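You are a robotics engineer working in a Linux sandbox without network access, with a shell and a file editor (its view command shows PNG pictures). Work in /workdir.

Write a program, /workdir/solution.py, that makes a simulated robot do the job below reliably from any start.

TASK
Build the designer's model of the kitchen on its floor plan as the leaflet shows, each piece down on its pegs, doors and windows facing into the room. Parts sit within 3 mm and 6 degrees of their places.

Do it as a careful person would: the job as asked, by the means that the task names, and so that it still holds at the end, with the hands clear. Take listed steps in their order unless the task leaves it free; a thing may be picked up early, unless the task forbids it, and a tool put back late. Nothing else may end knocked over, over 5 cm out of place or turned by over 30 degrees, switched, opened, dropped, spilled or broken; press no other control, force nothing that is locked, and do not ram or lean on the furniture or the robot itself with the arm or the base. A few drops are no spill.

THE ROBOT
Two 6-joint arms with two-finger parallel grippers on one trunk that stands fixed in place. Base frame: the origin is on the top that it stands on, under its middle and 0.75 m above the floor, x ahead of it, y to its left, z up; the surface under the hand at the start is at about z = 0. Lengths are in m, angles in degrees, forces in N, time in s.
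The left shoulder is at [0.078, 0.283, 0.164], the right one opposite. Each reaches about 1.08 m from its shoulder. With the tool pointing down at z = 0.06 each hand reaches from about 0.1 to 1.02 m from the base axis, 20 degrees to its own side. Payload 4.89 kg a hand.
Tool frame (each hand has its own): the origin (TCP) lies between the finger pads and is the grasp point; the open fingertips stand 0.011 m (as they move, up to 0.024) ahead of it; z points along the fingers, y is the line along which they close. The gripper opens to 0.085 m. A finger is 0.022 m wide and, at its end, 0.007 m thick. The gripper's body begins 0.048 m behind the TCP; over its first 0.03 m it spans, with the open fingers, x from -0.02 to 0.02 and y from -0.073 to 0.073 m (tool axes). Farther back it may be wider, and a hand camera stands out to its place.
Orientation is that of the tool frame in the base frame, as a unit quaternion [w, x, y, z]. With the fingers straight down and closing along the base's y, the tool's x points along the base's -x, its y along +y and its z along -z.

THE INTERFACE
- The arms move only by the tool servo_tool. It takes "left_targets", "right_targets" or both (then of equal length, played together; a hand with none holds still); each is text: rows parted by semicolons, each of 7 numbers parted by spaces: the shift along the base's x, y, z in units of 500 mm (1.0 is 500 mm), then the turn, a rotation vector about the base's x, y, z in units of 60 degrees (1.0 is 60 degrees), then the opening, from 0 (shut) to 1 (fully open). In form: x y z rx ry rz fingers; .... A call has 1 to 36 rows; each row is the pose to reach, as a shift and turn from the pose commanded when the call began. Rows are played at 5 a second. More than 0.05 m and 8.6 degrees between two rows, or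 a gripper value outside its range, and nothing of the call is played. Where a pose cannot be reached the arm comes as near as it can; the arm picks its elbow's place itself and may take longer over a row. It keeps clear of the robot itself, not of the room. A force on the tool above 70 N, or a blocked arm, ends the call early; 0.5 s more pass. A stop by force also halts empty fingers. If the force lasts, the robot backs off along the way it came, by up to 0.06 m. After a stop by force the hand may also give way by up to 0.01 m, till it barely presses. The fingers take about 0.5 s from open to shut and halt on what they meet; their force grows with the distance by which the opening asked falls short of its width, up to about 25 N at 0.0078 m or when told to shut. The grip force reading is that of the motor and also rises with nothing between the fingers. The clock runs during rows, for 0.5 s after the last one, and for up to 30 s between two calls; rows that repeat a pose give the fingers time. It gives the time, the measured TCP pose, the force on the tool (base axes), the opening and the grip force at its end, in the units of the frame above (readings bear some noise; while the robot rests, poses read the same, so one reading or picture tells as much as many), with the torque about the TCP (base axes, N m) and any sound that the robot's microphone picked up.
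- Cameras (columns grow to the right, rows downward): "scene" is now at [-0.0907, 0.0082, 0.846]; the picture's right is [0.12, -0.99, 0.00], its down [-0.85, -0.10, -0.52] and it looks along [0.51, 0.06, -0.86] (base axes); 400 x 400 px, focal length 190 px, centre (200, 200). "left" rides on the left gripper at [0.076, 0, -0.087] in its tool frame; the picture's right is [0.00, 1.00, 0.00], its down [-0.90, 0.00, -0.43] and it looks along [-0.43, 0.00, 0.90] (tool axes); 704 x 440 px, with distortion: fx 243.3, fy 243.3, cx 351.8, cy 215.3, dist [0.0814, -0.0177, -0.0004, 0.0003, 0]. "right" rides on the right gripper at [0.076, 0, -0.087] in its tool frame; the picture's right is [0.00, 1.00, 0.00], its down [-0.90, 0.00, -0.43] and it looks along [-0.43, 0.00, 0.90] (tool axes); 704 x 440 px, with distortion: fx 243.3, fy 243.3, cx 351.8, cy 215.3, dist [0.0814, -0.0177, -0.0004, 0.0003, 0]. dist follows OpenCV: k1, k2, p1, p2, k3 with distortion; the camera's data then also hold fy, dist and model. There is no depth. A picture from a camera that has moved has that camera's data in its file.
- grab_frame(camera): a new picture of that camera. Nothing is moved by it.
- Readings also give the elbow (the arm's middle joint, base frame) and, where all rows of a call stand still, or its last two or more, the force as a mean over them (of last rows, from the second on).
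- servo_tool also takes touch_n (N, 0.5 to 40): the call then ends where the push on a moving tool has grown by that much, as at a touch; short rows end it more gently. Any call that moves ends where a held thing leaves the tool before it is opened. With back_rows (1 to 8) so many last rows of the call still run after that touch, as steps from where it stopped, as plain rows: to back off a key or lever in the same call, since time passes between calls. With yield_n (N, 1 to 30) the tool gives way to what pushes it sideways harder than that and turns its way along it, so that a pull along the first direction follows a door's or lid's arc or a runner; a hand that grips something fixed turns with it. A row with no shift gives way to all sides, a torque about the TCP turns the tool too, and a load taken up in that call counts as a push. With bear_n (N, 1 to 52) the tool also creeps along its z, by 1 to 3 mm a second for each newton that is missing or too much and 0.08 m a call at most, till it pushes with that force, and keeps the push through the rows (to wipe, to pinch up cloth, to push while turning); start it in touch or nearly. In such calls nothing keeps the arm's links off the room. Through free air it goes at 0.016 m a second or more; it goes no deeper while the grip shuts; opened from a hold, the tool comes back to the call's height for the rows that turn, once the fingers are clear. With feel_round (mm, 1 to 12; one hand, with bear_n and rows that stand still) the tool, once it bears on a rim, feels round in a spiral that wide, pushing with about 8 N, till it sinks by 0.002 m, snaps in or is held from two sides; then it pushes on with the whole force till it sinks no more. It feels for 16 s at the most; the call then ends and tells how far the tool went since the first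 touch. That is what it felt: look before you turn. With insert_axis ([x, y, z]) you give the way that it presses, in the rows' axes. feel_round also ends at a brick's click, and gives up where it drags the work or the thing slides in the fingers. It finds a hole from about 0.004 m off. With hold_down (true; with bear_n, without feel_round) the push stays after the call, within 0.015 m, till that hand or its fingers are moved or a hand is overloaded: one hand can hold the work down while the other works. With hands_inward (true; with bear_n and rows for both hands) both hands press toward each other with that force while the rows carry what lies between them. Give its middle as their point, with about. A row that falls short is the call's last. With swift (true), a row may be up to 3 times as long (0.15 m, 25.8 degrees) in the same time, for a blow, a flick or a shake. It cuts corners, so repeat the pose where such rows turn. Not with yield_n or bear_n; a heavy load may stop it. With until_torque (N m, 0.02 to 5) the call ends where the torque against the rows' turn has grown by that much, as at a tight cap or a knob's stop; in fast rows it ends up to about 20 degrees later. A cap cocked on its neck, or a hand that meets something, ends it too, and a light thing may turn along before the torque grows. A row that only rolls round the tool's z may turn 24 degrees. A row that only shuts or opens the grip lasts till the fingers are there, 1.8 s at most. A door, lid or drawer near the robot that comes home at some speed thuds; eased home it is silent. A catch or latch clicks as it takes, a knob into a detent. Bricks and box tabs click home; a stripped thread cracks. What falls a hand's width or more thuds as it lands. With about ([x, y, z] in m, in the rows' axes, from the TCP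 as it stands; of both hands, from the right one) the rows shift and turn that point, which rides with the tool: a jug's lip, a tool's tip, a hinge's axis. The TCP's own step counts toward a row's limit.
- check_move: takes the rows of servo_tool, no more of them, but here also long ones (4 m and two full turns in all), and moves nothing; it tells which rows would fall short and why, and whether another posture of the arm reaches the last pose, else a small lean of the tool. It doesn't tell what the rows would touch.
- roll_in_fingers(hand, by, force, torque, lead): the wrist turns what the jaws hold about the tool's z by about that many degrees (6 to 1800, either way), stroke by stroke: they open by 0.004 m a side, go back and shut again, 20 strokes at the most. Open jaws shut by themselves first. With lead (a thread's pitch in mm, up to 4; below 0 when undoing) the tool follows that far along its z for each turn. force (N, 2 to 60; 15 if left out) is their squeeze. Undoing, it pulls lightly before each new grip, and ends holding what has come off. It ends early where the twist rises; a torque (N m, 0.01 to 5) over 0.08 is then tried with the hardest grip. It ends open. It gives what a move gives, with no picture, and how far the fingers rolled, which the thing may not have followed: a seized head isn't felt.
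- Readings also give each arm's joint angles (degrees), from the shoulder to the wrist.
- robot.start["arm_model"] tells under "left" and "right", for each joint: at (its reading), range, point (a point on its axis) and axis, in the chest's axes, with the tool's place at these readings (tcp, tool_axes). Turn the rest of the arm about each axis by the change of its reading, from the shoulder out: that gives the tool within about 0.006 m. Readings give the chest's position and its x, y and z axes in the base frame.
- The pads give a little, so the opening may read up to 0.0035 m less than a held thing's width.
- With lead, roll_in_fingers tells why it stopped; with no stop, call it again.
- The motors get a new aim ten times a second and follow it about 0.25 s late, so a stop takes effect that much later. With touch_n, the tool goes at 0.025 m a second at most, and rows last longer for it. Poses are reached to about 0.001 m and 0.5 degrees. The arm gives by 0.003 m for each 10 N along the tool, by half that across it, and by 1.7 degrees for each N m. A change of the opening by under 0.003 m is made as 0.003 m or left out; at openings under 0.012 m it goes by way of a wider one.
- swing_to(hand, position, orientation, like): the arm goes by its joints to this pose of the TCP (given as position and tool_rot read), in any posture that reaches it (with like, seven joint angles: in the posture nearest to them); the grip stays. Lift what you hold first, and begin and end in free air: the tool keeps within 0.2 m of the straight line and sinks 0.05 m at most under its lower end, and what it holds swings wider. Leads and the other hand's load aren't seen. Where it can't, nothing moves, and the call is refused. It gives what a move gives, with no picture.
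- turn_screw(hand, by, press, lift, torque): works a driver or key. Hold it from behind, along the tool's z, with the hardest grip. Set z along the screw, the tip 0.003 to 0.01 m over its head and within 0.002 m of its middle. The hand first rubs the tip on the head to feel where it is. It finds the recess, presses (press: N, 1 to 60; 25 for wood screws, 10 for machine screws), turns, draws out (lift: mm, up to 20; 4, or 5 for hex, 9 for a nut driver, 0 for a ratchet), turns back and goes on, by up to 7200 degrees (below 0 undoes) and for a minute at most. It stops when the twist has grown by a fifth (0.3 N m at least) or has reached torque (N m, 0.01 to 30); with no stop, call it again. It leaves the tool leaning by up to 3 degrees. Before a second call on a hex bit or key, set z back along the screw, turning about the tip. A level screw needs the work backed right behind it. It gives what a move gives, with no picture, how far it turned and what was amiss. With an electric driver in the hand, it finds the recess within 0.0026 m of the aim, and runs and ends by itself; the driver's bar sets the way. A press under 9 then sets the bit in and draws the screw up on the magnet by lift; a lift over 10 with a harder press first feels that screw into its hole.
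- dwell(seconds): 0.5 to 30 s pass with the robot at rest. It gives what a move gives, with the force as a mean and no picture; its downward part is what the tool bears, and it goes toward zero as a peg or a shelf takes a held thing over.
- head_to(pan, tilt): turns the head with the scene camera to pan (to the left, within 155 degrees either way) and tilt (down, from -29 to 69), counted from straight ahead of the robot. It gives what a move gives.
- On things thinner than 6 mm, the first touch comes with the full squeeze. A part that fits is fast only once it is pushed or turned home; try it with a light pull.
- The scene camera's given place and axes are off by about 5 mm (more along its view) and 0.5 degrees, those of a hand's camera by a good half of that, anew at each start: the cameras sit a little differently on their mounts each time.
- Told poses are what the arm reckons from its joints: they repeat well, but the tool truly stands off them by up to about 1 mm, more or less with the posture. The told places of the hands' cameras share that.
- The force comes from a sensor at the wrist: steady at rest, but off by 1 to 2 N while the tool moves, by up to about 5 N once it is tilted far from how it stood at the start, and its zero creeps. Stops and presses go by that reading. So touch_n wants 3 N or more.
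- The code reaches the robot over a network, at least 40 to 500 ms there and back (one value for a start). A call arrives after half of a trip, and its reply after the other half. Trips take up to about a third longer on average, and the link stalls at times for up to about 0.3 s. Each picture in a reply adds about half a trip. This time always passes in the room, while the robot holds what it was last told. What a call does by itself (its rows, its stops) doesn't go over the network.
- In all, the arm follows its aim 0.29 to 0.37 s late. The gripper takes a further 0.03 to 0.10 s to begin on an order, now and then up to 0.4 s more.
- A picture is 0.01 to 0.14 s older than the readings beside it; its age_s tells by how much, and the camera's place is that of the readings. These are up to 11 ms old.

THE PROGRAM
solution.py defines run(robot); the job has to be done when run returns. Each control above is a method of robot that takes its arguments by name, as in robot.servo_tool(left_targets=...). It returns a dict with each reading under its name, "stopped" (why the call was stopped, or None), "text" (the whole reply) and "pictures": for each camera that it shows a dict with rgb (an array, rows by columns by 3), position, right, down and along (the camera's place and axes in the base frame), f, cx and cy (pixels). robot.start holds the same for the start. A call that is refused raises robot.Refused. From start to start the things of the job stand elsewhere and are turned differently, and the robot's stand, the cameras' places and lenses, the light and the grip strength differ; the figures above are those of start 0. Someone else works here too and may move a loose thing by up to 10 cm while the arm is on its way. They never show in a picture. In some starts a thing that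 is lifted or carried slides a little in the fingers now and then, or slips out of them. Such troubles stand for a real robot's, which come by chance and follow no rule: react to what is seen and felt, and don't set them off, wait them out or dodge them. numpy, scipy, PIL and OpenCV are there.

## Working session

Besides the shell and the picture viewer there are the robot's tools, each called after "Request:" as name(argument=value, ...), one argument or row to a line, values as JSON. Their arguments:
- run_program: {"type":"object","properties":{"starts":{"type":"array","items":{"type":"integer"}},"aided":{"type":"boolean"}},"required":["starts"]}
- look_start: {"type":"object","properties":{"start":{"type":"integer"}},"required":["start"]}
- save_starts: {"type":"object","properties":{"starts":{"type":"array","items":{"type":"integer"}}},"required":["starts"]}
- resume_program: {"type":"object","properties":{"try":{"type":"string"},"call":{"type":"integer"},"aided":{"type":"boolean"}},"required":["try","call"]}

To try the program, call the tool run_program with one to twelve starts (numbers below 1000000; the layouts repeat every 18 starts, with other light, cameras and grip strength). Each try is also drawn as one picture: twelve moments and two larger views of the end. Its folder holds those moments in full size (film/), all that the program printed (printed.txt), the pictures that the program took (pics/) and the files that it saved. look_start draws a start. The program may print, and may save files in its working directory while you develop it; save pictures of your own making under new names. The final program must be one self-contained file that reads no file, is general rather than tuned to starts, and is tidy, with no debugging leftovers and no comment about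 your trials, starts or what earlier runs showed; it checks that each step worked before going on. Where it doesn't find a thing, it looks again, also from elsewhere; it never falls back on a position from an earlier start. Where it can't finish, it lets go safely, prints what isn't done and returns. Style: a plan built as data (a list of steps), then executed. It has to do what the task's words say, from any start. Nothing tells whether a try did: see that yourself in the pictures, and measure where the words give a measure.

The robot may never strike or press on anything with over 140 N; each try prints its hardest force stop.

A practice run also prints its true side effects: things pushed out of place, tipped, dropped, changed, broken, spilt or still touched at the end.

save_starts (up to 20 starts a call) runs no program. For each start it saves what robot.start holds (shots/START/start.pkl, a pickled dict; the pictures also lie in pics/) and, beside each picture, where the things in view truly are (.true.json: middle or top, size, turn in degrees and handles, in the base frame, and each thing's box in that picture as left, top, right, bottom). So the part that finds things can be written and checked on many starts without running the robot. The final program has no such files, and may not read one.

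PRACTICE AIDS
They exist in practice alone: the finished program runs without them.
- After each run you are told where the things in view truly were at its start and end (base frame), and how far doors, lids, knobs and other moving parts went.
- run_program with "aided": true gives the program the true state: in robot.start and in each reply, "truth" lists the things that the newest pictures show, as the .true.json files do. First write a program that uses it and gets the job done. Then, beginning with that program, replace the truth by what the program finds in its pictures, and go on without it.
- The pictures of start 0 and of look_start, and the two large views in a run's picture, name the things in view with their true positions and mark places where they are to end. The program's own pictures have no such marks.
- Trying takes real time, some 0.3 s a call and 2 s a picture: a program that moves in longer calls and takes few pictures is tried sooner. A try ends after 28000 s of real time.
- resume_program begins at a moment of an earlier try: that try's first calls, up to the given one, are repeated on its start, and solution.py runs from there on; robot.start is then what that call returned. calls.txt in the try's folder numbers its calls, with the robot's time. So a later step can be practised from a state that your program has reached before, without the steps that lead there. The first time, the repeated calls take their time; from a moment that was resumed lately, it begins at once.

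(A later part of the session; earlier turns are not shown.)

```bash
cd /workdir/dev && cat m_floor.py m_face.py m_detect.py
```

```text
# ----------------------------------------------------------------------------
# The floor plan and the leaflet
# ----------------------------------------------------------------------------

def rectangle(x0, x1, y0, y1, z):
    """The edges of a level rectangle, given in mm, counter-clockwise."""
    corners = np.array([(x0, y0, z), (x1, y0, z), (x1, y1, z), (x0, y1, z)]) * MM
    return list(zip(corners, np.roll(corners, -1, axis=0)))


def plate_outline(footprints):
    inked = [edge for span in footprints for edge in rectangle(*span, PLATE_TOP)]
    return Outline.of(rectangle(*PLATE_SPAN, PLATE_TOP), 4 * MM, RIM) + Outline.of(inked, 4 * MM, INK)


FOOTPRINTS = [step.footprint for step in PLAN if step.at[2] == PLATE_TOP]
LARGE_FOOTPRINTS = [(x0, x1, y0, y1) for x0, x1, y0, y1 in FOOTPRINTS if min(x1 - x0, y1 - y0) > 18 and max(x1 - x0, y1 - y0) > 40]
PLATE_ROUGH, PLATE_FINE = plate_outline(LARGE_FOOTPRINTS), plate_outline(FOOTPRINTS)
LEAFLET_LEAN = pose((0, 0, 6.5 * MM), turn(60 * X))
LEAFLET_OUTLINE = Outline.of(rectangle(-210, 210, 0, 269, 0), 8 * MM, RIM)
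LEAFLET_SOLID = (Boxes.spanning((-211, 211, -2, 271, -8, 1)).at(LEAFLET_LEAN)
                 + Boxes.spanning((-211, 211, -2, 180, 0, 8), (-170, 170, 60, 180, 0, 100)))


def spot_plate(views):
    """The plate's rough pose: where its rim and its large footprints show best."""
    grid = grid_over(-0.05, 0.75, -0.42, 0.42)
    edges, best = edge_field(views, PLATE_TOP * MM, grid), (-np.inf, None)
    for yaw in range(0, 360, 2):
        laid = Turned(edges, grid, yaw)
        scores = sum(sum(laid.sides(*span)) for span in [PLATE_SPAN, *LARGE_FOOTPRINTS])
        if scores.max() > best[0]:
            best = scores.max(), laid.place(*np.unravel_index(scores.argmax(), scores.shape))
    return best[1]


def calibrate(views, floor):
    """The plate's pose and one camera's error on its mount, from views at several yaws."""
    mount, doubts = np.zeros(6), [10 * MM, 10 * MM, 3] + [4 * MM] * 3 + [0.5] * 3
    for outline, radii in (PLATE_ROUGH, (10, 8, 5, 3)), (PLATE_FINE, (2, 1.5, 1.5)):
        def as_seen(values, view):
            return view.camera @ inv(nudged(view.told, mount + values[3:])) @ slid(floor, values)

        values, _, matches = fit_outline(outline, views, as_seen, doubts, radii)
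        floor, mount = slid(floor, values), mount + values[3:]
    return floor, mount, share_hit(matches)


def find_leaflet(views, floor):
    """The pose of the leaflet's lower edge, looked for behind the plate."""
    best = -1, None
    for x, y in itertools.product((-0.04, -0.013, 0.013, 0.04), (0.15, 0.175, 0.2)):
        guess = floor @ pose((x, y, 0))
        values, _, matches = fit_outline(LEAFLET_OUTLINE, views, lambda v, _: slid(guess, v) @ LEAFLET_LEAN,
                                         [0.03, 0.03, 6], (20, 12, 8, 5, 3))
        best = max(best, (share_hit(matches), slid(guess, values)), key=lambda found: found[0])
    return best[1], best[0]


# ----------------------------------------------------------------------------
# Telling a piece's sides apart by its doors, pegs and holes
# ----------------------------------------------------------------------------

FACE_CELL = 0.5 * MM
DARK, TAN = np.array([-1.0, 0, 0]), np.array([1.0, 0, -1])


def band_passed(image, shown):
    """What is left of a face's picture without its shading."""
    weight = shown.astype(np.float32)
    for _ in range(2):
        blurred, total = (cv2.GaussianBlur(layer.astype(np.float32), (0, 0), 6) for layer in (image * weight, weight))
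        image = (image - blurred / np.maximum(total, 1e-3)) * weight
    return image


class Face:
    """One side of a kind of piece, with marks (x, y, width, height in mm about its middle) of a tint."""

    def __init__(self, kind, normal, marks=(), tint=DARK, lift=0.0):
        self.normal, self.tint = np.asarray(normal, float), tint
        up = Y if self.normal[2] else Z
        right = np.cross(up, self.normal)
        xs, ys = (np.arange(MM - abs(way @ kind.half), abs(way @ kind.half) - MM, FACE_CELL) for way in (right, up))
        self.middle = kind.middle + self.normal * (kind.half + lift)
        self.points = self.middle + xs[:, None] * right + ys[:, None, None] * up
        self.inset = np.minimum(abs(right @ kind.half) - np.abs(xs), abs(up @ kind.half) - np.abs(ys)[:, None])
        self.pattern = np.zeros(self.inset.shape, np.float32)
        for x, y, width, height in np.multiply(marks, MM):
            cover_x, cover_y = (np.clip((size / 2 - np.abs(cells - at)) / FACE_CELL + 0.5, 0, min(1, size / FACE_CELL))
                                for cells, at, size in ((xs, x, width), (ys, y, height)))
            self.pattern = np.maximum(self.pattern, np.outer(cover_y, cover_x))

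    def picture(self, frame, view, others):
        """The face as a view shows it, in log colours; which cells show; the cells to a pixel along each axis."""
        points = apply(frame, self.points)
        pixels = view.project(points)
        facing = unit(view.eye - points) @ frame[:3, :3] @ self.normal
        coarse = points[::4, ::4]
        hidden = others.grown(2.5 * MM).hide(view.eye, coarse.reshape(-1, 3)).reshape(coarse.shape[:2])
        shown = view.shows(pixels) & (facing > 0.15) & ~np.kron(hidden, np.ones((4, 4), bool))[:len(points), :points.shape[1]]
        if not shown.any():
            return np.zeros(points.shape), shown, None
        steps = np.stack([np.median(np.gradient(pixels, axis=axis)[shown], axis=0) for axis in (0, 1)], axis=1)
        grain = np.linalg.norm(np.linalg.pinv(steps), axis=1)
        shown &= self.inset > FACE_CELL * 1.5 * grain.max()
        return np.log(np.maximum(view.colours(pixels), 0) + 20), shown, grain

    def evidence(self, frame, view, others):
        """Above zero if the view shows the marks on the face, below if it shows that they aren't there."""
        colours, shown, grain = self.picture(frame, view, others)
        if shown.sum() < 100:
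            return 0.0
        seen = band_passed(ndimage.gaussian_filter(colours @ self.tint, 0.5 * grain), shown)
        expected = band_passed(ndimage.gaussian_filter(self.pattern, grain), shown)
        near = shown & ndimage.maximum_filter(np.abs(expected) > 0.3 * np.abs(expected).max(), 13)
        expected = (expected * near).astype(np.float32)
        agreement = cv2.matchTemplate(np.pad(seen, 3).astype(np.float32), expected, cv2.TM_CCORR).max()
        likeness = agreement / (np.linalg.norm(expected) * np.linalg.norm(seen[near]) + 1e-6)
        clearness = np.clip(np.linalg.norm(expected) / np.sqrt(grain.prod()) - 0.2, 0, 1.5)
        return (likeness - 0.47) * clearness * min(1, near.sum() / grain.prod() / 150)


@functools.lru_cache(maxsize=None)
def marked_faces(kind):
    """A kind's underside with its holes, its top if it has pegs, and its front if it has one."""
    faces = [Face(kind, -Z, [(-x, y, 4.5, 4.5) for x, y in kind.holes])]
    if kind.pegs:
        faces.append(Face(kind, Z, [(x, y, 4, 4) for x, y in kind.pegs], TAN, PEG * MM / 2))
    if kind.front:
        faces.append(Face(kind, kind.front, [(x, y - kind.size[2] / 2, *size) for x, y, *size in kind.marks]))
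    return faces


def lookalikes(piece):
    """The poses that a piece may have, given only the room that it takes."""
    kind = piece.kind
    turns = [np.eye(3)] if len(kind.free_turns) > 1 else [np.eye(3), turn(180 * Z)]
    if piece.tumbled:
        turns += [turn(180 * X) @ first for first in turns]
    return [piece.pose @ pose(kind.middle, axes) @ pose(-kind.middle) for axes in turns]


def telling_faces(piece):
    return marked_faces(piece.kind)[0 if piece.tumbled else -1:]


def face_piece(piece, views, others):
    """Give a piece the likeliest of its lookalike poses, and note whether the views leave a doubt."""
    kind, poses = piece.kind, lookalikes(piece)
    scores = np.zeros(len(poses))
    for view in nearest_views(views, piece.middle, 8) if len(poses) > 1 else ():
        fits = [fit_pose(kind.outline, [view], frame, (MM, MM, MM, 0.1, 0.1, 0.5), (2, 1.5), others) for frame in poses]
        if max(fit.share for fit in fits) > LEAST_SHARE:
            scores += [sum(face.evidence(fit.pose, view, others) for face in telling_faces(piece))
                       + 2 * fit.share * (kind.lopsided and bool(kind.parts)) for fit in fits]
    piece.pose = poses[scores.argmax()]
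    piece.faced = len(poses) == 1 or np.diff(np.sort(scores))[-1] > 0.4
    piece.scores = scores


# ----------------------------------------------------------------------------
# Finding the pieces
# ----------------------------------------------------------------------------

SURE_SHARE, LEAST_SHARE = 0.7, 0.58


@dataclass(eq=False)
class Piece:
    kind: Kind
    pose: np.ndarray
    share: float = 0.0       # how much of its outline the pictures bore out
    tumbled: bool = False    # whether it may have any side up
    faced: bool = False      # whether its pose is known to be the right one of those that look alike

    @property
    def solid(self):
        return self.kind.solid.at(self.pose)

    @property
    def middle(self):
        return apply(self.pose, self.kind.middle)

    @property
    def upright(self):
        return self.pose[2, 2] > 0.9

    def overlaps(self, solid):
        return self.kind.blocks.at(self.pose).gap(solid) < -2.5 * MM


def solid_of(pieces):
    return sum((piece.solid for piece in pieces), Boxes())


def spot_tops(views, grid, height, width, depth, count):
    """Likely poses of a level rectangle of a size in mm at a height."""
    edges, found = edge_field(views, height, grid), []
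    for yaw in np.arange(0, 180, 2 if max(width, depth) > 100 else 4):
        laid = Turned(edges, grid, yaw)
        sides = laid.sides(-width / 2, width / 2, -depth / 2, depth / 2)
        scores = sum(sides) / 8 + functools.reduce(np.minimum, sides) / 2
        rows, columns = np.nonzero((scores > 0.08) & (scores == cv2.dilate(scores, np.ones((5, 5)))))
        for k in np.argsort(-scores[rows, columns])[:count]:
            found.append((scores[rows[k], columns[k]], laid.place(rows[k], columns[k])))
    kept = []
    for _, place in sorted(found, key=lambda item: -item[0]):
        if len(kept) < count and all(np.linalg.norm(place[:2, 3] - other[:2, 3]) > 8 * MM for other in kept):
            kept.append(place)
    return kept


def guesses(kind, views, grid, level, attitude=np.eye(3), count=30):
    """Where a piece of a kind may be, resting in an attitude on a level."""
    width, depth, height = np.abs(attitude @ kind.size)
    resting = pose((level + height * MM / 2) * Z, attitude) @ pose(-kind.middle)
    return [Piece(kind, place @ resting) for place in spot_tops(views, grid, level + height * MM, width, depth, count)]


def nearest_views(views, point, count):
    showing = [view for view in views if view.shows(view.project(point[None]))[0]]
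    return sorted(showing, key=lambda view: np.linalg.norm(view.eye - point))[:count]


def is_speckled(piece, views, others):
    face, spreads = Face(piece.kind, Z * np.sign(piece.pose[2, 2] + 0.5)), []
    for view in nearest_views(views, piece.middle, 3):
        colours, shown, _ = face.picture(piece.pose, view, others)
        if shown.mean() > 0.3:
            spreads.append(np.median(np.abs(band_passed(colours.mean(2), shown))[shown]))
    return np.median(spreads) if spreads else 0


def fit_loose(piece, views, others):
    """Shift and turn a piece to where the views show it, and rate the fit."""
    start, near = piece.pose, nearest_views(views, piece.middle, 7)
    values, _, matches = fit_outline(piece.kind.outline, near, lambda v, _: slid(start, v),
                                     [3 * MM, 3 * MM, 4], (3, 2, 1.5), others)
    piece.pose = slid(start, values)
    piece.share = sum(m.hits.sum() for m in matches) / (sum(len(m.index) for m in matches) + 12)


def choose_pieces(candidates, wanted, views, known):
    """The candidates that fit best and don't overlap, one for each wanted kind."""
    candidates, chosen = [piece for piece in candidates if not piece.overlaps(known)], []
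    for _ in range(3):
        for piece in candidates:
            others = known + solid_of(other for other in chosen if not piece.overlaps(other.solid))
            fit_loose(piece, views, others)
            piece.sp = is_speckled(piece, views, others) if piece.kind in (CROWN, COUNTER) else 0
            if piece.kind in (CROWN, COUNTER) and (piece.sp > 0.018) != piece.kind.speckled:
                piece.share *= 0.5
        candidates = sorted((piece for piece in candidates if piece.share > 0.4), key=lambda piece: -piece.share)
        chosen, open_kinds = [], list(wanted)
        for piece in candidates:
            if piece.share > LEAST_SHARE and piece.kind in open_kinds and not piece.overlaps(solid_of(chosen)):
                chosen.append(piece)
                open_kinds.remove(piece.kind)
    return chosen
```

```bash
cd /workdir/dev && cat m_arm.py m_plan.py m_grip.py
```

```text
# ----------------------------------------------------------------------------
# An arm: its moves and its camera
# ----------------------------------------------------------------------------

ROW_SHIFT, ROW_TURN, MOST_ROWS, ROWS_A_SECOND = 0.045, 8.0, 36, 5
TOUCH = 5.0


class Trouble(Exception):
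    """A step went wrong in a way that a fresh look may mend."""


class Arm:
    def __init__(self, robot, side):
        self.robot, self.side, self.reading = robot, side, robot.start
        self.shoulder = np.add(robot.start["chest position"], robot.start["arm_model"][side]["point"][0])
        self.inward = -np.sign(self.shoulder[1])
        self.aim, self.opening = self.tool, FULL_OPENING
        self.mount = np.zeros(6)
        self.other = None

    @property
    def tool(self):
        w, x, y, z = self.reading[f"{self.side}_tool_rot"]
        return pose(self.reading[f"{self.side}_position"], Rotation.from_quat([x, y, z, w]).as_matrix())

    @property
    def width(self):
        return self.reading[f"{self.side}_width"]

    @property
    def force(self):
        return np.array(self.reading[f"{self.side}_contact_force"])

    def posture(self, tool):
        return posture_for(self.shoulder, tool)

    def body(self, tool=None):
        """The hand and the links at a tool pose, or as they stand now."""
        tool = self.tool if tool is None else tool
        return hand_at(tool, self.width), self.posture(tool).links

    def yaw_and_lean(self, tool):
        """A tool pose as tool_pose takes it, with the yaw counted as the wrist winds."""
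        axis = np.cross(-Z, tool[:3, 2])
        lean = unit(axis) * np.degrees(np.arctan2(np.linalg.norm(axis), -tool[2, 2]))
        posture = self.posture(tool)
        about = posture.heading + posture.twist
        return about + wrap(yaw_of(turn(-lean) @ tool[:3, :3] @ DOWN) - about), lean

    def between(self, start, end, shift, angle, eased=False):
        """The poses from start to end in steps of at most that shift and angle."""
        (yaw, lean), (end_yaw, end_lean) = self.yaw_and_lean(start), self.yaw_and_lean(end)
        way = end[:3, 3] - start[:3, 3]
        swing = np.hypot(end_yaw - yaw, np.linalg.norm(end_lean - lean))
        count = int(np.ceil(max(np.linalg.norm(way) / shift, swing / angle, 1)))
        paces = np.r_[0.35, 0.7, np.ones(max(count - 2, 0)), 0.7, 0.35] if eased and count > 1 else np.ones(count)
        return [tool_pose(start[:3, 3] + part * way, yaw + part * (end_yaw - yaw), lean + part * (end_lean - lean))
                for part in np.cumsum(paces) / paces.sum()]

    def play(self, poses, **options):
        """Play poses as rows; returns why the robot stopped short, or None."""
        while poses:
            turns = [np.linalg.norm(rotvec_of(b @ inv(a))) for a, b in zip([self.aim] + poses, poses)]
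            count = min(MOST_ROWS, np.searchsorted(np.cumsum(turns), 170))
            rows = [np.r_[(row[:3, 3] - self.aim[:3, 3]) / 0.5, rotvec_of(row @ inv(self.aim)) / 60,
                          self.opening / FULL_OPENING] for row in poses[:count]]
            text = "; ".join(" ".join(f"{value:.6f}" for value in row) for row in rows)
            self.reading = self.robot.servo_tool(**{f"{self.side}_targets": text}, **options)
            if self.reading["stopped"]:
                self.aim = self.tool
                return self.reading["stopped"]
            self.aim, poses = poses[count - 1], poses[count:]
        return None

    def move(self, end, pace=1.0, **options):
        """Go straight to a pose through free air.

        The rows count from the commanded pose, which is never told: aim follows it, and is drawn
        toward the readings so that their steady offset drops out but not their scatter.
        """
        for _ in range(2):
            poses = self.between(self.aim, end, pace * ROW_SHIFT, pace * ROW_TURN, eased=True)
            stopped = self.play(poses + [end], **options)
            if stopped:
                raise Trouble(f"the {self.side} arm was {stopped}")
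            miss = inv(end) @ self.tool
            if np.linalg.norm(miss[:3, 3]) < 2 * MM and np.linalg.norm(rotvec_of(miss)) < 1:
                self.aim = nudged(end, 0.35 * np.r_[miss[:3, 3], rotvec_of(miss)])
                return
            self.aim = self.tool
        raise Trouble(f"the {self.side} arm fell short")

    def creep(self, end, speed):
        """Go straight to a pose at a speed in m/s, and stop at a touch."""
        self.move(end, speed / ROWS_A_SECOND / ROW_SHIFT, touch_n=TOUCH)

    def set_opening(self, opening):
        self.opening = np.clip(opening, 0, FULL_OPENING)
        self.play([self.aim] * 2)

    def look(self):
        picture = self.robot.grab_frame(camera=self.side)["pictures"][self.side]
        hand, links = self.body()
        return View(picture, self.mount, [hand[:-2].grown(MM), links, *self.other.body()])


# ----------------------------------------------------------------------------
# Room to move in: clear poses, ways and places to look from
# ----------------------------------------------------------------------------

BOUNDS = Boxes.spanning((-1000, 1500, -1000, 1000, -100, 0), (-1000, 1500, -1000, -770, 0, 1500),
                        (-1000, 1500, 770, 1000, 0, 1500), (1000, 1500, -1000, 1000, 0, 1500))
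TRAVEL_GAP, TIGHT_GAP, HIGHEST = 14 * MM, 1 * MM, 0.44
SIGHTS = unit(np.array([(-0.33, 0, 1), (-0.12, 0.55, 1), (-0.12, -0.55, 1), (0.05, 0, 1)]))


class Room:
    """What one arm has to keep clear of, with its fingers at a width and a load in its tool's frame."""

    def __init__(self, arm, things, width, load=Boxes(), other_tool=None):
        self.arm, self.things, self.load = arm, things + BOUNDS, load
        self.hand = hand_boxes(round(width / MM))
        self.other_hand, self.other_links = arm.other.body(other_tool)

    def reaches(self, tool):
        """Whether the arm reaches a pose without its links coming near anything, itself included."""
        posture = self.arm.posture(tool)
        if posture is None or abs(posture.twist) > 170:
            return False
        moving, inner = posture.upper + posture.fore + posture.wrist, posture.foot + posture.upper
        carried = (self.hand + self.load).at(tool)
        return (inner.gap(posture.wrist) > 30 * MM and moving.gap(self.things) > 4 * MM
                and min(inner.gap(carried), moving.gap(self.other_links), moving.gap(self.other_hand),
                        self.other_links.gap(carried), carried.gap(self.other_hand)) > 22 * MM)

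    def clear(self, tool, gap=TRAVEL_GAP, load_gap=None):
        """Whether the arm reaches a pose and its hand and load leave a gap to everything there."""
        load_gap = gap if load_gap is None else load_gap
        return (self.hand.at(tool).gap(self.things, gap) >= gap
                and self.load.at(tool).gap(self.things, abs(load_gap)) >= load_gap and self.reaches(tool))

    def passable(self, start, end, gap=TRAVEL_GAP, load_gap=None):
        if self.arm.posture(start) is None or self.arm.posture(end) is None:
            return False
        poses = self.arm.between(start, end, 12 * MM, 5)
        if not all(self.clear(poses[k], gap, load_gap) for k in np.argsort(np.arange(len(poses)) % 5, kind="stable")):
            return False
        twists = [self.arm.posture(tool).twist for tool in [start] + poses]
        return np.abs(np.diff(twists)).max() < 30

    def way(self, start, goal):
        """The corners of a low, clear way to a goal, or None: straight there, or up, across and down."""
        if self.clear(start) and self.passable(start, goal):
            return [goal]
        detour = np.array([0.38, 0.45 * self.arm.shoulder[1], 0])
        for roundabout in (False, True):
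            for height in np.arange(max(start[2, 3], goal[2, 3]), HIGHEST, 15 * MM):
                first, last = (shifted(end, (height - end[2, 3]) * Z) for end in (start, goal))
                if not (self.clear(first) and self.clear(last)):
                    continue
                corners = [first, tool_pose(detour + height * Z, 0), last] if roundabout else [first, last]
                if all(self.passable(a, b) for a, b in zip(corners, corners[1:])):
                    if all(self.passable(low, high, TIGHT_GAP, -TIGHT_GAP) for low, high in ((start, first), (goal, last))):
                        return [corner for corner, before in zip(corners + [goal], [start] + corners)
                                if not np.allclose(corner, before, atol=0.2 * MM)]
                    break
        return None

    def vantages(self, points, normals, blockers, distances, earlier=()):
        """Clear tool poses for a picture of points that face along normals, the best first.

        Places near the eyes of earlier pictures count for less.
        """
        target, start, options = points.mean(0), self.arm.aim, []
        start_yaw, _ = self.arm.yaw_and_lean(start)
        for distance, height, bearing in itertools.product(distances, (35, 48, 62, 78), range(0, 360, 20)):
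            eye = target + distance * turn(bearing * Z) @ turn(-height * Y) @ X
            rays = points - eye
            worth = np.maximum(-(rays * normals).sum(1), 0) / np.linalg.norm(rays, axis=1) ** 3 * ~blockers.hide(eye, points)
            for former in earlier:
                worth *= np.clip(np.linalg.norm(unit(eye - target) - unit(former - target)), 0.05, 1)
            for sight in SIGHTS if worth.any() else ():
                tool = tool_seeing(eye, target, sight)
                if self.arm.posture(tool) is not None:
                    x, y, z = (rays @ tool[:3, :3]).T
                    framed = (np.abs(y) < 1.2 * z) & (-0.75 * z < x) & (x < 0.27 * z)
                    yaw, lean = self.arm.yaw_and_lean(tool)
                    effort = abs(yaw - start_yaw) / 900 + np.linalg.norm(lean) / 200 + np.linalg.norm(tool[:3, 3] - start[:3, 3]) / 2
                    options.append((worth @ framed / (1 + effort), tool))
        return ((merit, tool) for merit, tool in sorted(options, key=lambda option: -option[0])
                if merit > 0 and self.clear(tool, 20 * MM))


def tool_seeing(eye, target, sight):
    """The least leaning tool pose whose camera, at the eye, has the target along a line of the tool's frame."""
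    wanted, level = unit(target - eye), DOWN @ sight
    yaw = np.degrees(np.arctan2(wanted[1], wanted[0]) - np.arctan2(level[1], level[0]))
    level = turn(yaw * Z) @ level
    tool = tool_pose((0, 0, 0), yaw, unit(np.cross(level, wanted)) * np.degrees(np.arccos(min(1, level @ wanted))))
    return shifted(tool, eye - tool[:3, :3] @ CAMERA_AT)


# ----------------------------------------------------------------------------
# Grips
# ----------------------------------------------------------------------------

WIDEST_GRIP = 0.0795
DEPTHS = np.array([5, 6.5, 8, 10, 12.5, 15, 18, 21, 25, 30]) * MM
PAD = np.array([(x, 0, -back) for x in (-9.6, -4.8, 0, 4.8, 9.6) for back in range(1, 37, 2)]) * MM
# How far the open pads stand off the piece, how far the fingers keep from other things, and the cost of that.
SPACINGS = ((8 * MM, 6 * MM, 0.0), (5 * MM, 4 * MM, 0.15), (3 * MM, 2.5 * MM, 0.4))
LEAST_GAP, MOST_LEAN = 1.5 * MM, 61


@dataclass(eq=False)
class Grip:
    """A way to hold a piece, in the piece's frame."""
    tool: np.ndarray
    width: float
    contact: np.ndarray      # the middle of the area that the pads touch
    spread: float            # that area's mean radius

    def merit(self, kind, frames):
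        """How good the grip is for a piece that is taken and put down in these poses."""
        leans = np.degrees(np.arccos(np.clip([-frame[2, :3] @ self.tool[:3, 2] for frame in frames], -1, 1)))
        lever = max(np.linalg.norm(frame[:2, :3] @ (self.contact - kind.middle)) for frame in frames)
        strain = 8 * kind.half.prod() * lever / self.spread / 0.003
        merit = min(self.spread, 10 * MM) / (10 * MM) - strain - lever / 0.08 - ((leans / 30) ** 2).sum() / 8
        return merit if leans.max() < MOST_LEAN else -np.inf


@functools.lru_cache(maxsize=None)
def grips_for(kind, up):
    """The grips across a piece that rests with this axis of its own pointing up."""
    up, grips = np.array(up, float), []
    lows, highs = kind.blocks.middles - kind.blocks.halves, kind.blocks.middles + kind.blocks.halves
    for closing in (*np.eye(3), *-np.eye(3)):
        if closing @ up or 2 * abs(closing @ kind.half) > WIDEST_GRIP:
            continue
        side, axis = np.cross(closing, up), np.abs(closing).argmax()
        reach, height = abs(side @ kind.half), 2 * abs(up @ kind.half)
        offsets = [0] if kind.round and up[2] else np.arange(-(reach // 0.005), reach // 0.005 + 1) * 0.005
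        for lean, offset, depth in itertools.product(range(-60, 61, 15), offsets, DEPTHS[DEPTHS < height]):
            along = turn(lean * closing) @ -up
            tips = pose(kind.middle + (height / 2 - depth) * up + offset * side,
                        np.column_stack([np.cross(closing, along), closing, along]))
            points = apply(tips, PAD)
            over = np.delete((points[:, None] > lows) & (points[:, None] < highs), axis, axis=2).all(2)
            if not over.any():
                continue
            low, high = lows[over.any(0), axis].min(), highs[over.any(0), axis].max()
            touched = points[(over & (lows[:, axis] < low + MM)).any(1) & (over & (highs[:, axis] > high - MM)).any(1)]
            if len(touched) >= 10:
                tips[axis, 3] = (low + high) / 2
                grips.append(Grip(tips @ pose(-fingertip_reach(high - low) * Z), high - low, touched.mean(0),
                                  np.sqrt(touched.var(0).sum())))
    return grips


@dataclass(eq=False)
class Transfer:
    """How a piece gets from where it is to a goal: the arm, its grip and the openings before and after."""
    arm: Arm
    grip: Grip
    turn: np.ndarray         # which of the piece's equal poses the grip counts from
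    goal: np.ndarray
    opening: float
    release: float


def hand_fits(tool, widths, things):
    """Whether the hand has room at a pose with its fingers at these widths, and on the way straight up."""
    return (all(hand_at(tool, width).gap(things, LEAST_GAP) >= LEAST_GAP for width in widths)
            and all(hand_at(shifted(tool, rise * Z), max(widths)).gap(things, LEAST_GAP) >= LEAST_GAP
                    for rise in np.arange(0.015, 0.15, 0.015)))


def plan_transfer(piece, goals, arms, things, shunned=()):
    """The best way to move a piece to one of the goals, which differ only in place and yaw; or None."""
    kind, start = piece.kind, piece.pose
    up = np.round(start[2, :3] / np.abs(start[2, :3]).max() * 0.51)
    grips = [(grip.merit(kind, (start, goals[0])), grip) for grip in grips_for(kind, tuple(up))]
    turns = [flat_pose(0, 0, 0, yaw) for yaw in (range(0, 180, 30) if kind.round and up[2] else (0,))]
    around = {margin: things.widened(margin - LEAST_GAP) + BOUNDS for _, margin, _ in SPACINGS}
    options = [(merit - cost - 0.3 * (arm.shoulder[1] * piece.middle[1] < 0), grip, turned, arm, standoff, margin)
               for (merit, grip), turned, arm, (standoff, margin, cost) in itertools.product(grips, turns, arms, SPACINGS)
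               if merit > -3 and (grip.width + 2 * standoff <= FULL_OPENING + MM)]

    @functools.lru_cache(maxsize=None)
    def holds(grip):
        return hand_at(grip.tool, grip.width)[2:].gap(kind.solid, 2 * MM) >= 2 * MM

    def reaches(arm, grip, frame):
        load, tool = kind.solid.at(inv(grip.tool)), frame @ grip.tool
        return any(all(Room(arm, things, grip.width, load, park).reaches(shifted(tool, rise * Z)) for rise in (0, 0.05, 0.1))
                   for park in arm.other.parks)

    best = None
    for merit, grip, turned, arm, standoff, margin in sorted(options, key=lambda option: -option[0]):
        if best and merit < best[0]:
            break
        taken, opening = start @ turned, min(grip.width + 2 * standoff, FULL_OPENING)
        if any(arm is former and np.allclose(axes, (taken @ grip.tool)[:3, :3], atol=0.1) for former, axes in shunned):
            continue
        if not (hand_fits(taken @ grip.tool, (grip.width, opening), around[margin]) and holds(grip)
                and reaches(arm, grip, taken)):
            continue
        release = min(opening, grip.width + 8 * MM)
        for goal in goals:
            rated = merit - 0.1 * np.linalg.norm(apply(goal @ grip.tool, CAMERA_AT)[:2] - piece_focus(goals))
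            if (not best or rated > best[0]) and hand_fits(goal @ grip.tool, (grip.width, release), around[SPACINGS[-1][1]]) \
                    and reaches(arm, grip, goal):
                best = rated, Transfer(arm, grip, turned, goal, opening, release)
```

```bash
cd /workdir/dev && cat x_close.py x_peg2.py x_known.py t8.py t21.py t22.py util.py; ls ../runs ../start0/pics; head -c 3000 ../alltruth.txt
```

```text
KNOWN= [('drawer chest', 0.277, -0.251, 0, -90.0), ('fridge', 0.669, 0.388, 0, -156.0), ('beadboard niche', 0.324, -0.195, 0, -90.0), ('fridge cupboard', 0.584, 0.354, 0, 147.0), ('pantry', 0.671, -0.247, 0, -13.0), ('pantry', 0.408, -0.303, 0, -100.0), ('china cupboard', 0.409, -0.217, 0, -100.0), ('crown molding', 0.156, -0.282, 0, 1.0), ('knee wall', 0.469, -0.248, 0, 84), ('island base', 0.325, 0.313, 0, -180.0), ('sink unit', 0.498, 0.364, 0, -168.0), ('balustrade', 0.539, -0.269, 0, 98), ('island top', 0.194, 0.339, 0, 15.0), ('sink counter', 0.414, 0.312, 0, 162.0), ('pedal bin', 0.624, -0.215, 0, 128.0), ('microwave', 0.21, -0.347, 0, 34.0), ('arch', 0.294, 0.476, 0.008, 4.0), ('hutch wall', 0.29, 0.526, 0.008, 4.0), ('patio door wall', 0.468, -0.415, 0.008, 88), ('window wall', 0.466, -0.466, 0.008, 90)]
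import pickle,time
def run(robot):
    arms={k:Arm(robot,k) for k in ('left','right')}
    arms['left'].other,arms['right'].other=arms['right'],arms['left']
    def side_pose(a,x,yaw,tilt,z):
        s=a.inward
        w=np.array([x,s*(-0.29+(x-0.025)*0.268),z+0.242*np.cos(np.radians(tilt))])
        R=tool_pose((0,0,0),yaw*s,-tilt*s*X)[:3,:3]
        return pose(w+0.242*R[:,2],R)
    for a in arms.values(): a.move(shifted(a.tool,(0,0,0.33-a.tool[2,3])))
    arms['left'].move(tool_pose((0.5,0.33,0.33),0))
    out=[]
    for side in ('right','left'):
        a=arms[side]; s=a.inward; V=[]
        for T in (tool_pose((0.34,0,0.28),0,10*Y),tool_pose((0.33,-0.02*s,0.19),-90*s),tool_pose((0.33,0.02*s,0.19),90*s),tool_pose((0.27,-0.03*s,0.24),180)):
            a.move(T); V.append(a.look())
        F,a.mount,sh=calibrate(V,spot_plate(V)); print(side,a.mount,sh,F[:2,3],yaw_of(F))
        a.move(tool_pose((0.35,-0.3*s,0.3),0))
    kinds={st.kind.name:st.kind for st in PLAN}
    P=[(kinds[n],flat_pose(x,y,z,yaw)) for n,x,y,z,yaw in KNOWN]
    things=HEAD_POST+LEAFLET_SOLID.at(F@flat_pose(0.006,0.165,0,1.6))+Boxes.spanning((*PLATE_SPAN,0,26)).at(F)
    for k,p in P: things+=k.solid.at(p)
    for k,p in P:
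        a=arms['left' if p[1,3]>0 else 'right']
        for n in (X,Y,-X,-Y):
            half=np.array(k.size)*MM/2; c=apply(p,half*Z); N=p[:3,:3]@n
            t=np.cross(n,Z)
            pts=apply(p,[n*(half+0.0005)+t*half*u+Z*half*(1+w) for u in (-.8,-.4,0,.4,.8) for w in (-.8,-.4,0,.4,.8)])
            def merit(eye): return (~things.hide(eye,pts)*np.maximum(unit(eye-pts)@N,0)/np.linalg.norm(eye-pts,axis=1)**2).sum()
            t0=time.time()
            way=Room(a,things,a.width).vantage(c,(0.15,0.19,0.24) if max(k.size)<120 else (0.2,0.26),merit)
            if not way: print('no way',k.name,n); continue
            t0=time.time()-t0
            try:
                for T in way: a.move(T)
            except Trouble as e:
                P_=a.posture(T)
                print(e,k.name,n,'goal',T[:3,3].round(3),a.yaw_and_lean(T),round(P_.heading),round(P_.twist),'at',a.tool[:3,3],a.reading[a.side+'_joint angles'],a.reading['text'][:400].split('left_position')[0])
            v=a.look(); v.rgb=v.rgb.astype(np.uint8)
            out.append((k.name,p,n,dict(v.__dict__)))
            if t0>3: print(k.name,n,'plan',round(t0,1))
    pickle.dump(out,open('close.pkl','wb'))
import pickle,time
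def run(robot):
    arms={k:Arm(robot,k) for k in ('left','right')}
    arms['left'].other,arms['right'].other=arms['right'],arms['left']
    a=arms['right']; a.opening=0
    F=flat_pose(0.34552994,0.04535749,0,-89.1337); a.mount=np.array([ 0.00094066,  0.0012842 ,  0.00375933,  0.07586351,  0.10056542,-0.02308842])
    G=tool_pose((0,0,0.05-0.022+fingertip_reach(0.033)),0); S=F@pose(np.array(PLAN[0].at)*MM)@G; R=F[:3,:3]
    def at(): return (R.T@(a.tool[:3,3]-S[:3,3])/MM)
    def rel(rows,**o):
        t=a.reading['time']
        a.reading=robot.servo_tool(right_targets='; '.join(' '.join('%.6f'%v for v in np.r_[R@np.array(r,float)*MM/0.5,0,0,0,0]) for r in rows),**o)
        return round(a.reading['time']-t,1)
    cmd=at()
    print('start',cmd.round(2))
    for rows in [[(0,0,0)],[(1,0,0)],[(0,0,0)],[(1,0,0)],[(-1,0,0)],[(0,0,0)],[(-1,0,0)],[(0,1,0)],[(0,-1,0)],[(.3,0,0)],[(.3,0,0)],[(.3,0,0)],[(-.9,0,0)],[(0,0,10)],[(0,0,0)],[(0,0,-10)],[(0,0,0)],[(20,0,10)],[(0,0,0)],[(-20,0,-10)],[(0,0,0)],[(0,-20,10)]*3,[(0,20,-10)]*3,[(0,0,-k) for k in (1,2,3)],[(0,0,k) for k in (1,2,3)]]:
        dt=rel(rows); cmd=cmd+rows[-1]; print(rows[-1],len(rows),(at()-cmd).round(2),(R.T@a.force).round(1),dt)
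    def goto(p):
        for _ in range(2): rel([np.array(p)-at()]*2)
    def plate():
        v=a.look(); x,C,ms=fit_outline(PLATE_FINE,[v],lambda x,_:nudged(F,x),[3*MM,3*MM,MM,.2,.2,1],(5,3,2,1.5,1.5),CHEST.solid.at(a.tool@inv(G)).grown(2*MM))
        return (inv(F@pose(np.array(PLAN[0].at)*MM))@nudged(F,x)@pose(np.array(PLAN[0].at)*MM))[:2,3].round(5)/MM
    p0=plate(); c=np.array([1.2,0.1])
    def trial(name,d,fn):
        nonlocal c,p0
        goto(np.r_[c+d,8]); s=at(); f0=a.force; dt=fn()
        print(name,d,'from',(s[:2]-c).round(1),'to',(at()-np.r_[c,0]).round(1),'f',(R.T@(a.force-f0)).round(1),dt,(a.reading['stopped'] or '')[:300],a.reading['text'].split('time:')[0][:300],a.reading['text'].split('head pan')[-1][20:300])
        up=9-at()[2]; rel([(0,0,up*k/4) for k in (1,2,3,4,4)])
        p=plate(); print('    plate moved',(p-p0).round(2)); c=c+p-p0; p0=p
    for d in (0,0),(0.8,0),(0,-0.8),(-1.2,0),(0,1.2):
        trial('plain',d,lambda:rel([(0,0,-k) for k in (1,2,3,4,4,4)]))
    for d in (0.8,0),(-1.2,0),(0,1.2):
        trial('yield',d,lambda:rel([(0,0,-k) for k in (1,2,3,4,4,4)],yield_n=1.5))
    for d in (0,0),(1.5,0),(0,-2),(-2,2):
        trial('feel',d,lambda:rel([(0,0,0)]*3,bear_n=8,feel_round=4))
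KNOWN=[('drawer chest', 0.2771, -0.2518, 0.0, -90.37), ('fridge', 0.6698, 0.3884, 0.0, -156.64), ('beadboard niche', 0.324, -0.1952, 0.0, -90.49), ('fridge cupboard', 0.5846, 0.3547, 0.0, 146.85), ('pantry', 0.6714, -0.2479, 0.0, -13.17), ('pantry', 0.4082, -0.3036, 0.0, -99.92), ('china cupboard', 0.4094, -0.2174, 0.0, -100.12), ('crown molding', 0.1551, -0.2826, 0.0, 1.53), ('knee wall', 0.469, -0.2476, 0.0, 83.95), ('island base', 0.3257, 0.3132, 0.0, -179.14), ('sink unit', 0.4987, 0.3639, 0.0, -167.94), ('balustrade', 0.538, -0.2675, 0.0, 99.48), ('island top', 0.1938, 0.3382, 0.0, 14.86), ('sink counter', 0.4152, 0.3117, 0.0, 162.21), ('pedal bin', 0.6242, -0.215, 0.0, 127.78), ('microwave', 0.2095, -0.3479, 0.0, 33.54), ('arch', 0.2931, 0.4764, 0.008, 4.7), ('hutch wall', 0.2892, 0.5263, 0.008, 4.81), ('patio door wall', 0.4674, -0.4138, 0.008, 88.96), ('window wall', 0.4663, -0.4639, 0.008, 88.94)]
from dv import *
CAL=pickle.load(open('dev/cal.pkl','rb'))
def views_of(s): return [mkview(x,CAL[s][x['side']]) for x in survey(s)]
def ortho(views,z,xs,ys):
    G=np.stack(list(np.meshgrid(xs,ys,indexing='ij'))+[np.full((len(xs),len(ys)),z)],-1).astype(np.float32)
    st=[]
    for v in views:
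        px=v.project(G); c=v.colours(px,cv2.INTER_LINEAR); c[~v.shows(px)]=np.nan; st.append(c)
    return np.nan_to_num(np.nanmedian(st,0))
if __name__=='__main__':
    ims=[]
    for s in (0,2,5,11,13,15):
        V=views_of(s); ims.append(gam(ortho(V,0,np.arange(1.0,-0.2,-0.0025),np.arange(0.85,-0.85,-0.0025)),0.7))
    sheet(ims,'/tmp/a.png',2)
from t8 import *
KINDS=list(dict.fromkeys(st.kind for st in PLAN))
def fixed(s): return LEAFLET_SOLID.at(CAL[s]['B'])+Boxes.spanning((*PLATE_SPAN,0,20)).at(CAL[s]['F'])
if __name__=='__main__':
  for s in map(int,sys.argv[1:]):
    o=survey(s); V=views_of(s); T=truth(o); t0=time.time()
    grid=grid_over(-0.2,0.8,-0.66,0.66); res={}
    for k in KINDS:
        base=0.008 if k.racked else 0
        res[k.name]=[(sc,shifted(p,base*Z)) for sc,p in spot_tops(V,grid,k.size[2]*MM+base,*k.size[:2],30)]
    pickle.dump(res,open(f'dev/cand{s}.pkl','wb')); print(s,time.time()-t0,flush=True)
from t21 import *
if __name__=='__main__':
  for s in map(int,sys.argv[1:]):
    o=survey(s); V=views_of(s); T=truth(o); t0=time.time(); fx=fixed(s)
    res=pickle.load(open(f'dev/cand{s}.pkl','rb')); line=[]; out={}
    C=[]
    for k in KINDS: C+=[q for q in (Piece(k,p) for sc,p in res[k.name]) if not q.overlaps(fx)][:14]
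    ch=choose_pieces(C,[st.kind for st in PLAN],V,fx)
    for k in KINDS:
        tt=[v for kk,v in T.items() if kk[0]==k.name]
        good=lambda q:bool(tt) and min(np.linalg.norm(q.pose[:2,3]-t['centre'][:2]) for t in tt)<0.003
        mine=[q for q in ch if q.kind is k]; rest=sorted([q for q in C if q.kind is k and q not in ch and not q.overlaps(solid_of(ch))],key=lambda q:-q.share)[:1]
        line.append(k.name[:4]+':'+' '.join(('' if good(q) or not tt else '!')+'%d'%(q.share*100)+('(%.3f)'%q.sp if q.sp else '') for q in mine)+('MISS' if len(mine)<1+(k is PANTRY) else '')+''.join('/%s%d'%('*' if good(q) else '',q.share*100) for q in rest if q.share>0.45))
    pickle.dump([(q.kind.name,q.pose) for q in ch],open(f'dev/found{s}.pkl','wb'))
    print(s,round(time.time()-t0),'|'.join(line),flush=True)
import numpy as np, cv2, json, pickle
from PIL import Image
def load(path):
    p=json.load(open(path.replace('.png','.json')))
    for k in ('position','right','down','along','dist'):
        if k in p: p[k]=np.array(p[k],float)
    p['rgb']=np.array(Image.open(path).convert('RGB'))
    return p
def K(p): return np.array([[p['f'],0,p['cx']],[0,p.get('fy',p['f']),p['cy']],[0,0,1.]])
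def Rm(p):
    R=np.array([p['right'],p['down'],p['along']]); u,s,v=np.linalg.svd(R); return u@v
def ray(p,uv):
    uv=np.array(uv,float).reshape(-1,1,2)
    n=cv2.undistortPoints(uv,K(p),p.get('dist',np.zeros(5))).reshape(-1,2)
    return np.c_[n,np.ones(len(n))]@Rm(p)
def onz(p,uv,z):
    d=ray(p,uv); t=(z-p['position'][2])/d[:,2]; return p['position']+d*t[:,None]
def proj(p,X):
    X=np.array(X,float).reshape(-1,3); c=(X-p['position'])@Rm(p).T
    return cv2.projectPoints(c,np.zeros(3),np.zeros(3),K(p),p.get('dist',np.zeros(5)))[0].reshape(-1,2)
def tri(obs):
    A=np.zeros((3,3));b=np.zeros(3)
    for p,uv in obs:
        d=ray(p,uv)[0]; d/=np.linalg.norm(d); M=np.eye(3)-np.outer(d,d); A+=M;b+=M@p['position']
    return np.linalg.solve(A,b)
def sheet(ims,name,cols=2,sc=1.0):
    ims=[Image.fromarray(i) if not isinstance(i,Image.Image) else i for i in ims]
    ims=[i.resize((int(i.width*sc),int(i.height*sc)),Image.LANCZOS) for i in ims]
    w=max(i.width for i in ims);h=max(i.height for i in ims)
    W=Image.new('RGB',(w*cols,h*((len(ims)+cols-1)//cols)))
    for k,i in enumerate(ims): W.paste(i,((k%cols)*w,(k//cols)*h))
    W.save(name)
def gam(im,g=0.6): return (255*(im/255.)**g).astype(np.uint8)
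../runs:
002_start1
003_start0
004_start0
005_start0
006_start11
007_start0
007_start1
007_start2
007_start3
007_start4
007_start5
007_start6
007_start7
007_start8
008_start10
008_start11
008_start12
008_start13
008_start14
008_start15
008_start16
008_start17
008_start9
009_start0
010_start0
011_start0
012_start0
013_start0

../start0/pics:
000_left.json
000_left.png
000_right.json
000_right.png
000_scene.json
000_scene.png
--- 0 16
   beadboard niche    [0.324, -0.195, 0.017] [0.079, 0.018, 0.033] -90.0 0 [0.0, 0.033] []
   china cupboard     [0.409, -0.217, 0.024] [0.079, 0.022, 0.047] -100.0 0 [0.0, 0.047] []
   crown molding      [0.156, -0.282, 0.006] [0.136, 0.033, 0.012] 1.0 0 [0.0, 0.012] []
   drawer chest       [0.277, -0.251, 0.028] [0.079, 0.033, 0.056] -90.0 0 [0.0, 0.056] []
   floor              [0.346, 0.046, 0.013] [0.356, 0.262, 0.026] -89.0 0 [0.0, 0.026] []
   fridge             [0.669, 0.388, 0.052] [0.05, 0.042, 0.104] -156.0 0 [0.0, 0.104] []
   fridge cupboard    [0.584, 0.354, 0.016] [0.05, 0.042, 0.032] 147.0 0 [0.0, 0.032] []
   hutch wall         [0.29, 0.526, 0.078] [0.224, 0.012, 0.14] 4.0 0 [0.008, 0.148] []
   island base        [0.325, 0.313, 0.025] [0.048, 0.118, 0.049] -180.0 0 [0.0, 0.049] []
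   island top         [0.194, 0.339, 0.005] [0.055, 0.126, 0.01] 15.0 0 [0.0, 0.01] []
   microwave          [0.21, -0.347, 0.009] [0.02, 0.028, 0.017] 34.0 0 [0.0, 0.017] []
   pantry             [0.408, -0.303, 0.066] [0.027, 0.033, 0.131] -100.0 0 [0.0, 0.131] []
   pantry             [0.671, -0.247, 0.066] [0.027, 0.033, 0.131] -13.0 0 [0.0, 0.131] []
   pedal bin          [0.624, -0.215, 0.012] [0.016, 0.016, 0.023] 128.0 0 [0.0, 0.023] []
   sink counter       [0.414, 0.312, 0.012] [0.034, 0.135, 0.024] 162.0 0 [0.0, 0.024] []
   sink unit          [0.498, 0.364, 0.024] [0.032, 0.133, 0.047] -168.0 0 [0.0, 0.047] []
--- 1 16
   beadboard niche    [0.349, -0.204, 0.017] [0.079, 0.018, 0.033] -83.0 0 [0.0, 0.033] []
   china cupboard     [0.42, -0.194, 0.024] [0.079, 0.022, 0.047] -91.0 0 [0.0, 0.047] []
   crown molding      [0.152, -0.341, 0.006] [0.136, 0.033, 0.012] -86.0 0 [0.0, 0.012] []
   drawer chest       [0.278, -0.197, 0.028] [0.079, 0.033, 0.056] 118.0 0 [0.0, 0.056] []
   floor              [0.364, 0.051, 0.013] [0.356, 0.262, 0.026] -91.0 0 [0.0, 0.026] []
   fridge             [0.566, 0.331, 0.052] [0.05, 0.042, 0.104] 43.0 0 [0.0, 0.104] []
   fridge cupboard    [0.66, 0.401, 0.016] [0.05, 0.042, 0.032] 77.0 0 [0.0, 0.032] []
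   hutch wall         [0.334, 0.503, 0.078] [0.224, 0.012, 0.14] -4.0 0 [0.008, 0.148] []
   island base        [0.327, 0.329, 0.025] [0.048, 0.118, 0.049] 177.0 0 [0.0, 0.049] []
   island top         [0.244, 0.343, 0.005] [0.055, 0.126, 0.01] -8.0 0 [0.0, 0.01] []
   microwave          [0.607, -0.237, 0.009] [0.02, 0.028, 0.017] -129.0 0 [0.0, 0.017] []
   pantry             [0.14, -0.214, 0.066] [0.027, 0.033, 0.131] -40.0 0 [0.0, 0.131] []
   pantry             [0.369, -0.286, 0.066] [0.027, 0.033, 0.131] -92.0 0 [0.0, 0.131] []
   pedal bin          [0.6, -0.366, 0.012] [0.016, 0.016, 0.023] -66.0 0 [0.0, 0.023] []
   sink counter       [0.525, 0.483, 0.012] [0.034, 0.135, 0.024] -5.0 0 [0.0, 0.024] []
   sink unit          [0.473, 0.325, 0.024] [0.032, 0.133, 0.047] -172.0 0 [0.0, 0.047] []
--- 2 16
   arch               [0.318, 0.48, 0.078] [0.116, 0.012, 0.14] -2.0 0 [0.008, 0.148] []
   bead
```

View /workdir/start0/pics/000_scene.png

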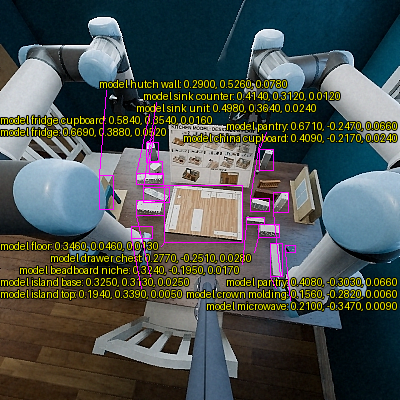

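```bash
cd /workdir && ls runs/007_start2 runs/007_start2/pics | head -50; ls runs/012_start0; cat dev/x_peg.py dev/t20.py; awk '$0 ~ /^---/ {s=$2} {print s, $0}' alltruth.txt | grep -v '^[0-9]* ---' | awk '{print}' | grep -v ' 0 \[' | head -20
```

```text
runs/007_start2:
calls.txt
film
film.png
pics
printed.txt
solution.py
survey.pkl

runs/007_start2/pics:
000_left.json
000_left.png
000_right.json
000_right.png
000_scene.json
000_scene.png
006_right.json
006_right.png
008_right.json
008_right.png
012_right.json
012_right.png
015_right.json
015_right.png
017_right.json
017_right.png
020_right.json
020_right.png
022_right.json
022_right.png
025_right.json
025_right.png
027_right.json
027_right.png
030_right.json
030_right.png
032_left.json
032_left.png
035_left.json
035_left.png
039_left.json
039_left.png
042_left.json
042_left.png
044_left.json
044_left.png
047_left.json
047_left.png
049_left.json
049_left.png
calls.txt
film
film.png
peg.pkl
pics
printed.txt
solution.py
import pickle,time
def run(robot):
    arms={k:Arm(robot,k) for k in ('left','right')}
    arms['left'].other,arms['right'].other=arms['right'],arms['left']
    for a in arms.values(): a.move(shifted(a.tool,(0,0,0.33-a.tool[2,3])))
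    arms['left'].move(tool_pose((0.5,0.33,0.33),0))
    a=arms['right']; s=1; V=[]
    for T in (tool_pose((0.34,0,0.28),0,10*Y),tool_pose((0.33,-0.02*s,0.19),-90*s),tool_pose((0.33,0.02*s,0.19),90*s),tool_pose((0.27,-0.03*s,0.24),180)):
        a.move(T); V.append(a.look())
    F,a.mount,sh=calibrate(V,spot_plate(V)); print(a.mount,sh,F[:2,3],yaw_of(F))
    P={n:flat_pose(x,y,z,yaw) for n,x,y,z,yaw in KNOWN}
    p=P['drawer chest']; G=tool_pose((0,0,0.05-0.022+fingertip_reach(0.033)),90+90)
    G=tool_pose((0,0,0.05-0.022+fingertip_reach(0.033)),0)
    T=p@G
    a.opening=0.05
    a.move(shifted(T,0.14*Z)); a.move(shifted(T,0.03*Z)); V.append(a.look()); a.move(T,0.3); V.append(a.look())
    f0=a.force
    a.set_opening(0); print('grip',a.width,a.reading['right_gripper_force'],a.force-f0,a.reading['right_torque']); V.append(a.look())
    a.move(shifted(T,0.14*Z)); a.reading=robot.dwell(seconds=1); print('lifted',a.force-f0,a.reading['right_torque']); V.append(a.look())
    S=F@pose(np.array(PLAN[0].at)*MM)@G
    a.move(shifted(S,0.12*Z)); a.move(shifted(S,0.012*Z)); V.append(a.look())
    def probe(d,touch):
        up=shifted(S,F[:3,:3]@np.r_[d,9]*MM); a.move(up,0.3); a.play([up]*2); f0=a.force; t0=a.reading['time']
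        st=a.play([shifted(up,-k*MM*Z) for k in range(1,12)],touch_n=touch)
        e=F[:3,:3].T@(a.tool[:3,3]-S[:3,3])/MM
        print(d,touch,'at',e.round(1),'f',(F[:3,:3].T@(a.force-f0)).round(1),'tq',a.reading['right_torque'],'w',a.width,st and st[:70],round(a.reading['time']-t0,1))
        if d==(0,0): print(a.reading['text'][:500])
        V.append(a.look()) if d in((0,0),) else 0
        st=a.play([shifted(a.tool,k*2*MM*Z) for k in range(1,5)],touch_n=3)
        if st: print('  pull',st,(a.force-f0).round(1)); a.play([shifted(a.tool,k*2*MM*Z) for k in range(1,4)])
    for d in (0,0),(1,0),(-1,0),(0,1),(0,-1),(2,0),(-2,0),(0,2),(0,-2),(3,0),(-3,0),(0,3),(0,-3),(5,0):
        probe(d,4)
    for d in (0,0),(2,0),(0,-2): probe(d,12)
    up=shifted(S,4*MM*Z); a.move(shifted(S,9*MM*Z),0.3); a.move(up,0.05); V.append(a.look()); a.set_opening(0.045); print(a.reading['text'][:200]); V.append(a.look())
    a.move(shifted(S,0.08*Z)); V.append(a.look())
    for v in V: v.rgb=v.rgb.astype(np.uint8)
    pickle.dump((F,a.mount,[dict(v.__dict__) for v in V]),open('peg.pkl','wb'))
from dv import *
F,m,D=pickle.load(open('runs/012_start0/peg.pkl','rb'))
V=[]
for d in D:
    v=View.__new__(View); v.__dict__.update(d); v.rgb=v.rgb.astype(np.float32); V.append(v)
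S=F@pose(np.array(PLAN[0].at)*MM)
def six(fr): return lambda x,_: nudged(fr,x)
for i,h in ((8,12),(9,6),(10,6),(11,6),(12,6),(13,6)):
    v=V[i]; g=shifted(S,h*MM*Z)
    for name,dz,dt in (('3dof',1e-5,1e-3),('6dof',1*MM,0.2)):
        x,C,ms=fit_outline(PLATE_FINE,[v],six(F),[3*MM,3*MM,dz,dt,dt,1],(5,3,2,1.5,1.5),CHEST.solid.at(g).grown(2*MM))
        F2=nudged(F,x)
        y,C2,m2=fit_outline(CHEST.outline,[v],six(g),[3*MM,3*MM,dz,dt,dt,1],(5,3,2,1.5,1.5))
        rel=inv(F2@pose(np.array(PLAN[0].at)*MM))@nudged(g,y)
        print(i,name,'plate',(x[:3]/MM).round(2),x[3:].round(2),'%.2f'%share_hit(ms),'piece',(y[:3]/MM).round(2),y[3:].round(2),'%.2f'%share_hit(m2),'rel',(rel[:3,3]/MM).round(2),rotvec_of(rel).round(2))
G=tool_pose((0,0,0.05-0.022+fingertip_reach(0.033)),0)
for i in range(8,14):
    print(i,((inv(S)@V[i].told)[:3,3]-apply(G,CAMERA_AT))/MM)
print(repr(F),repr(m))
2    pantry             [0.253, 0.151, 0.034] [0.027, 0.033, 0.131] -173.0 90 [0.02, 0.047] []
```

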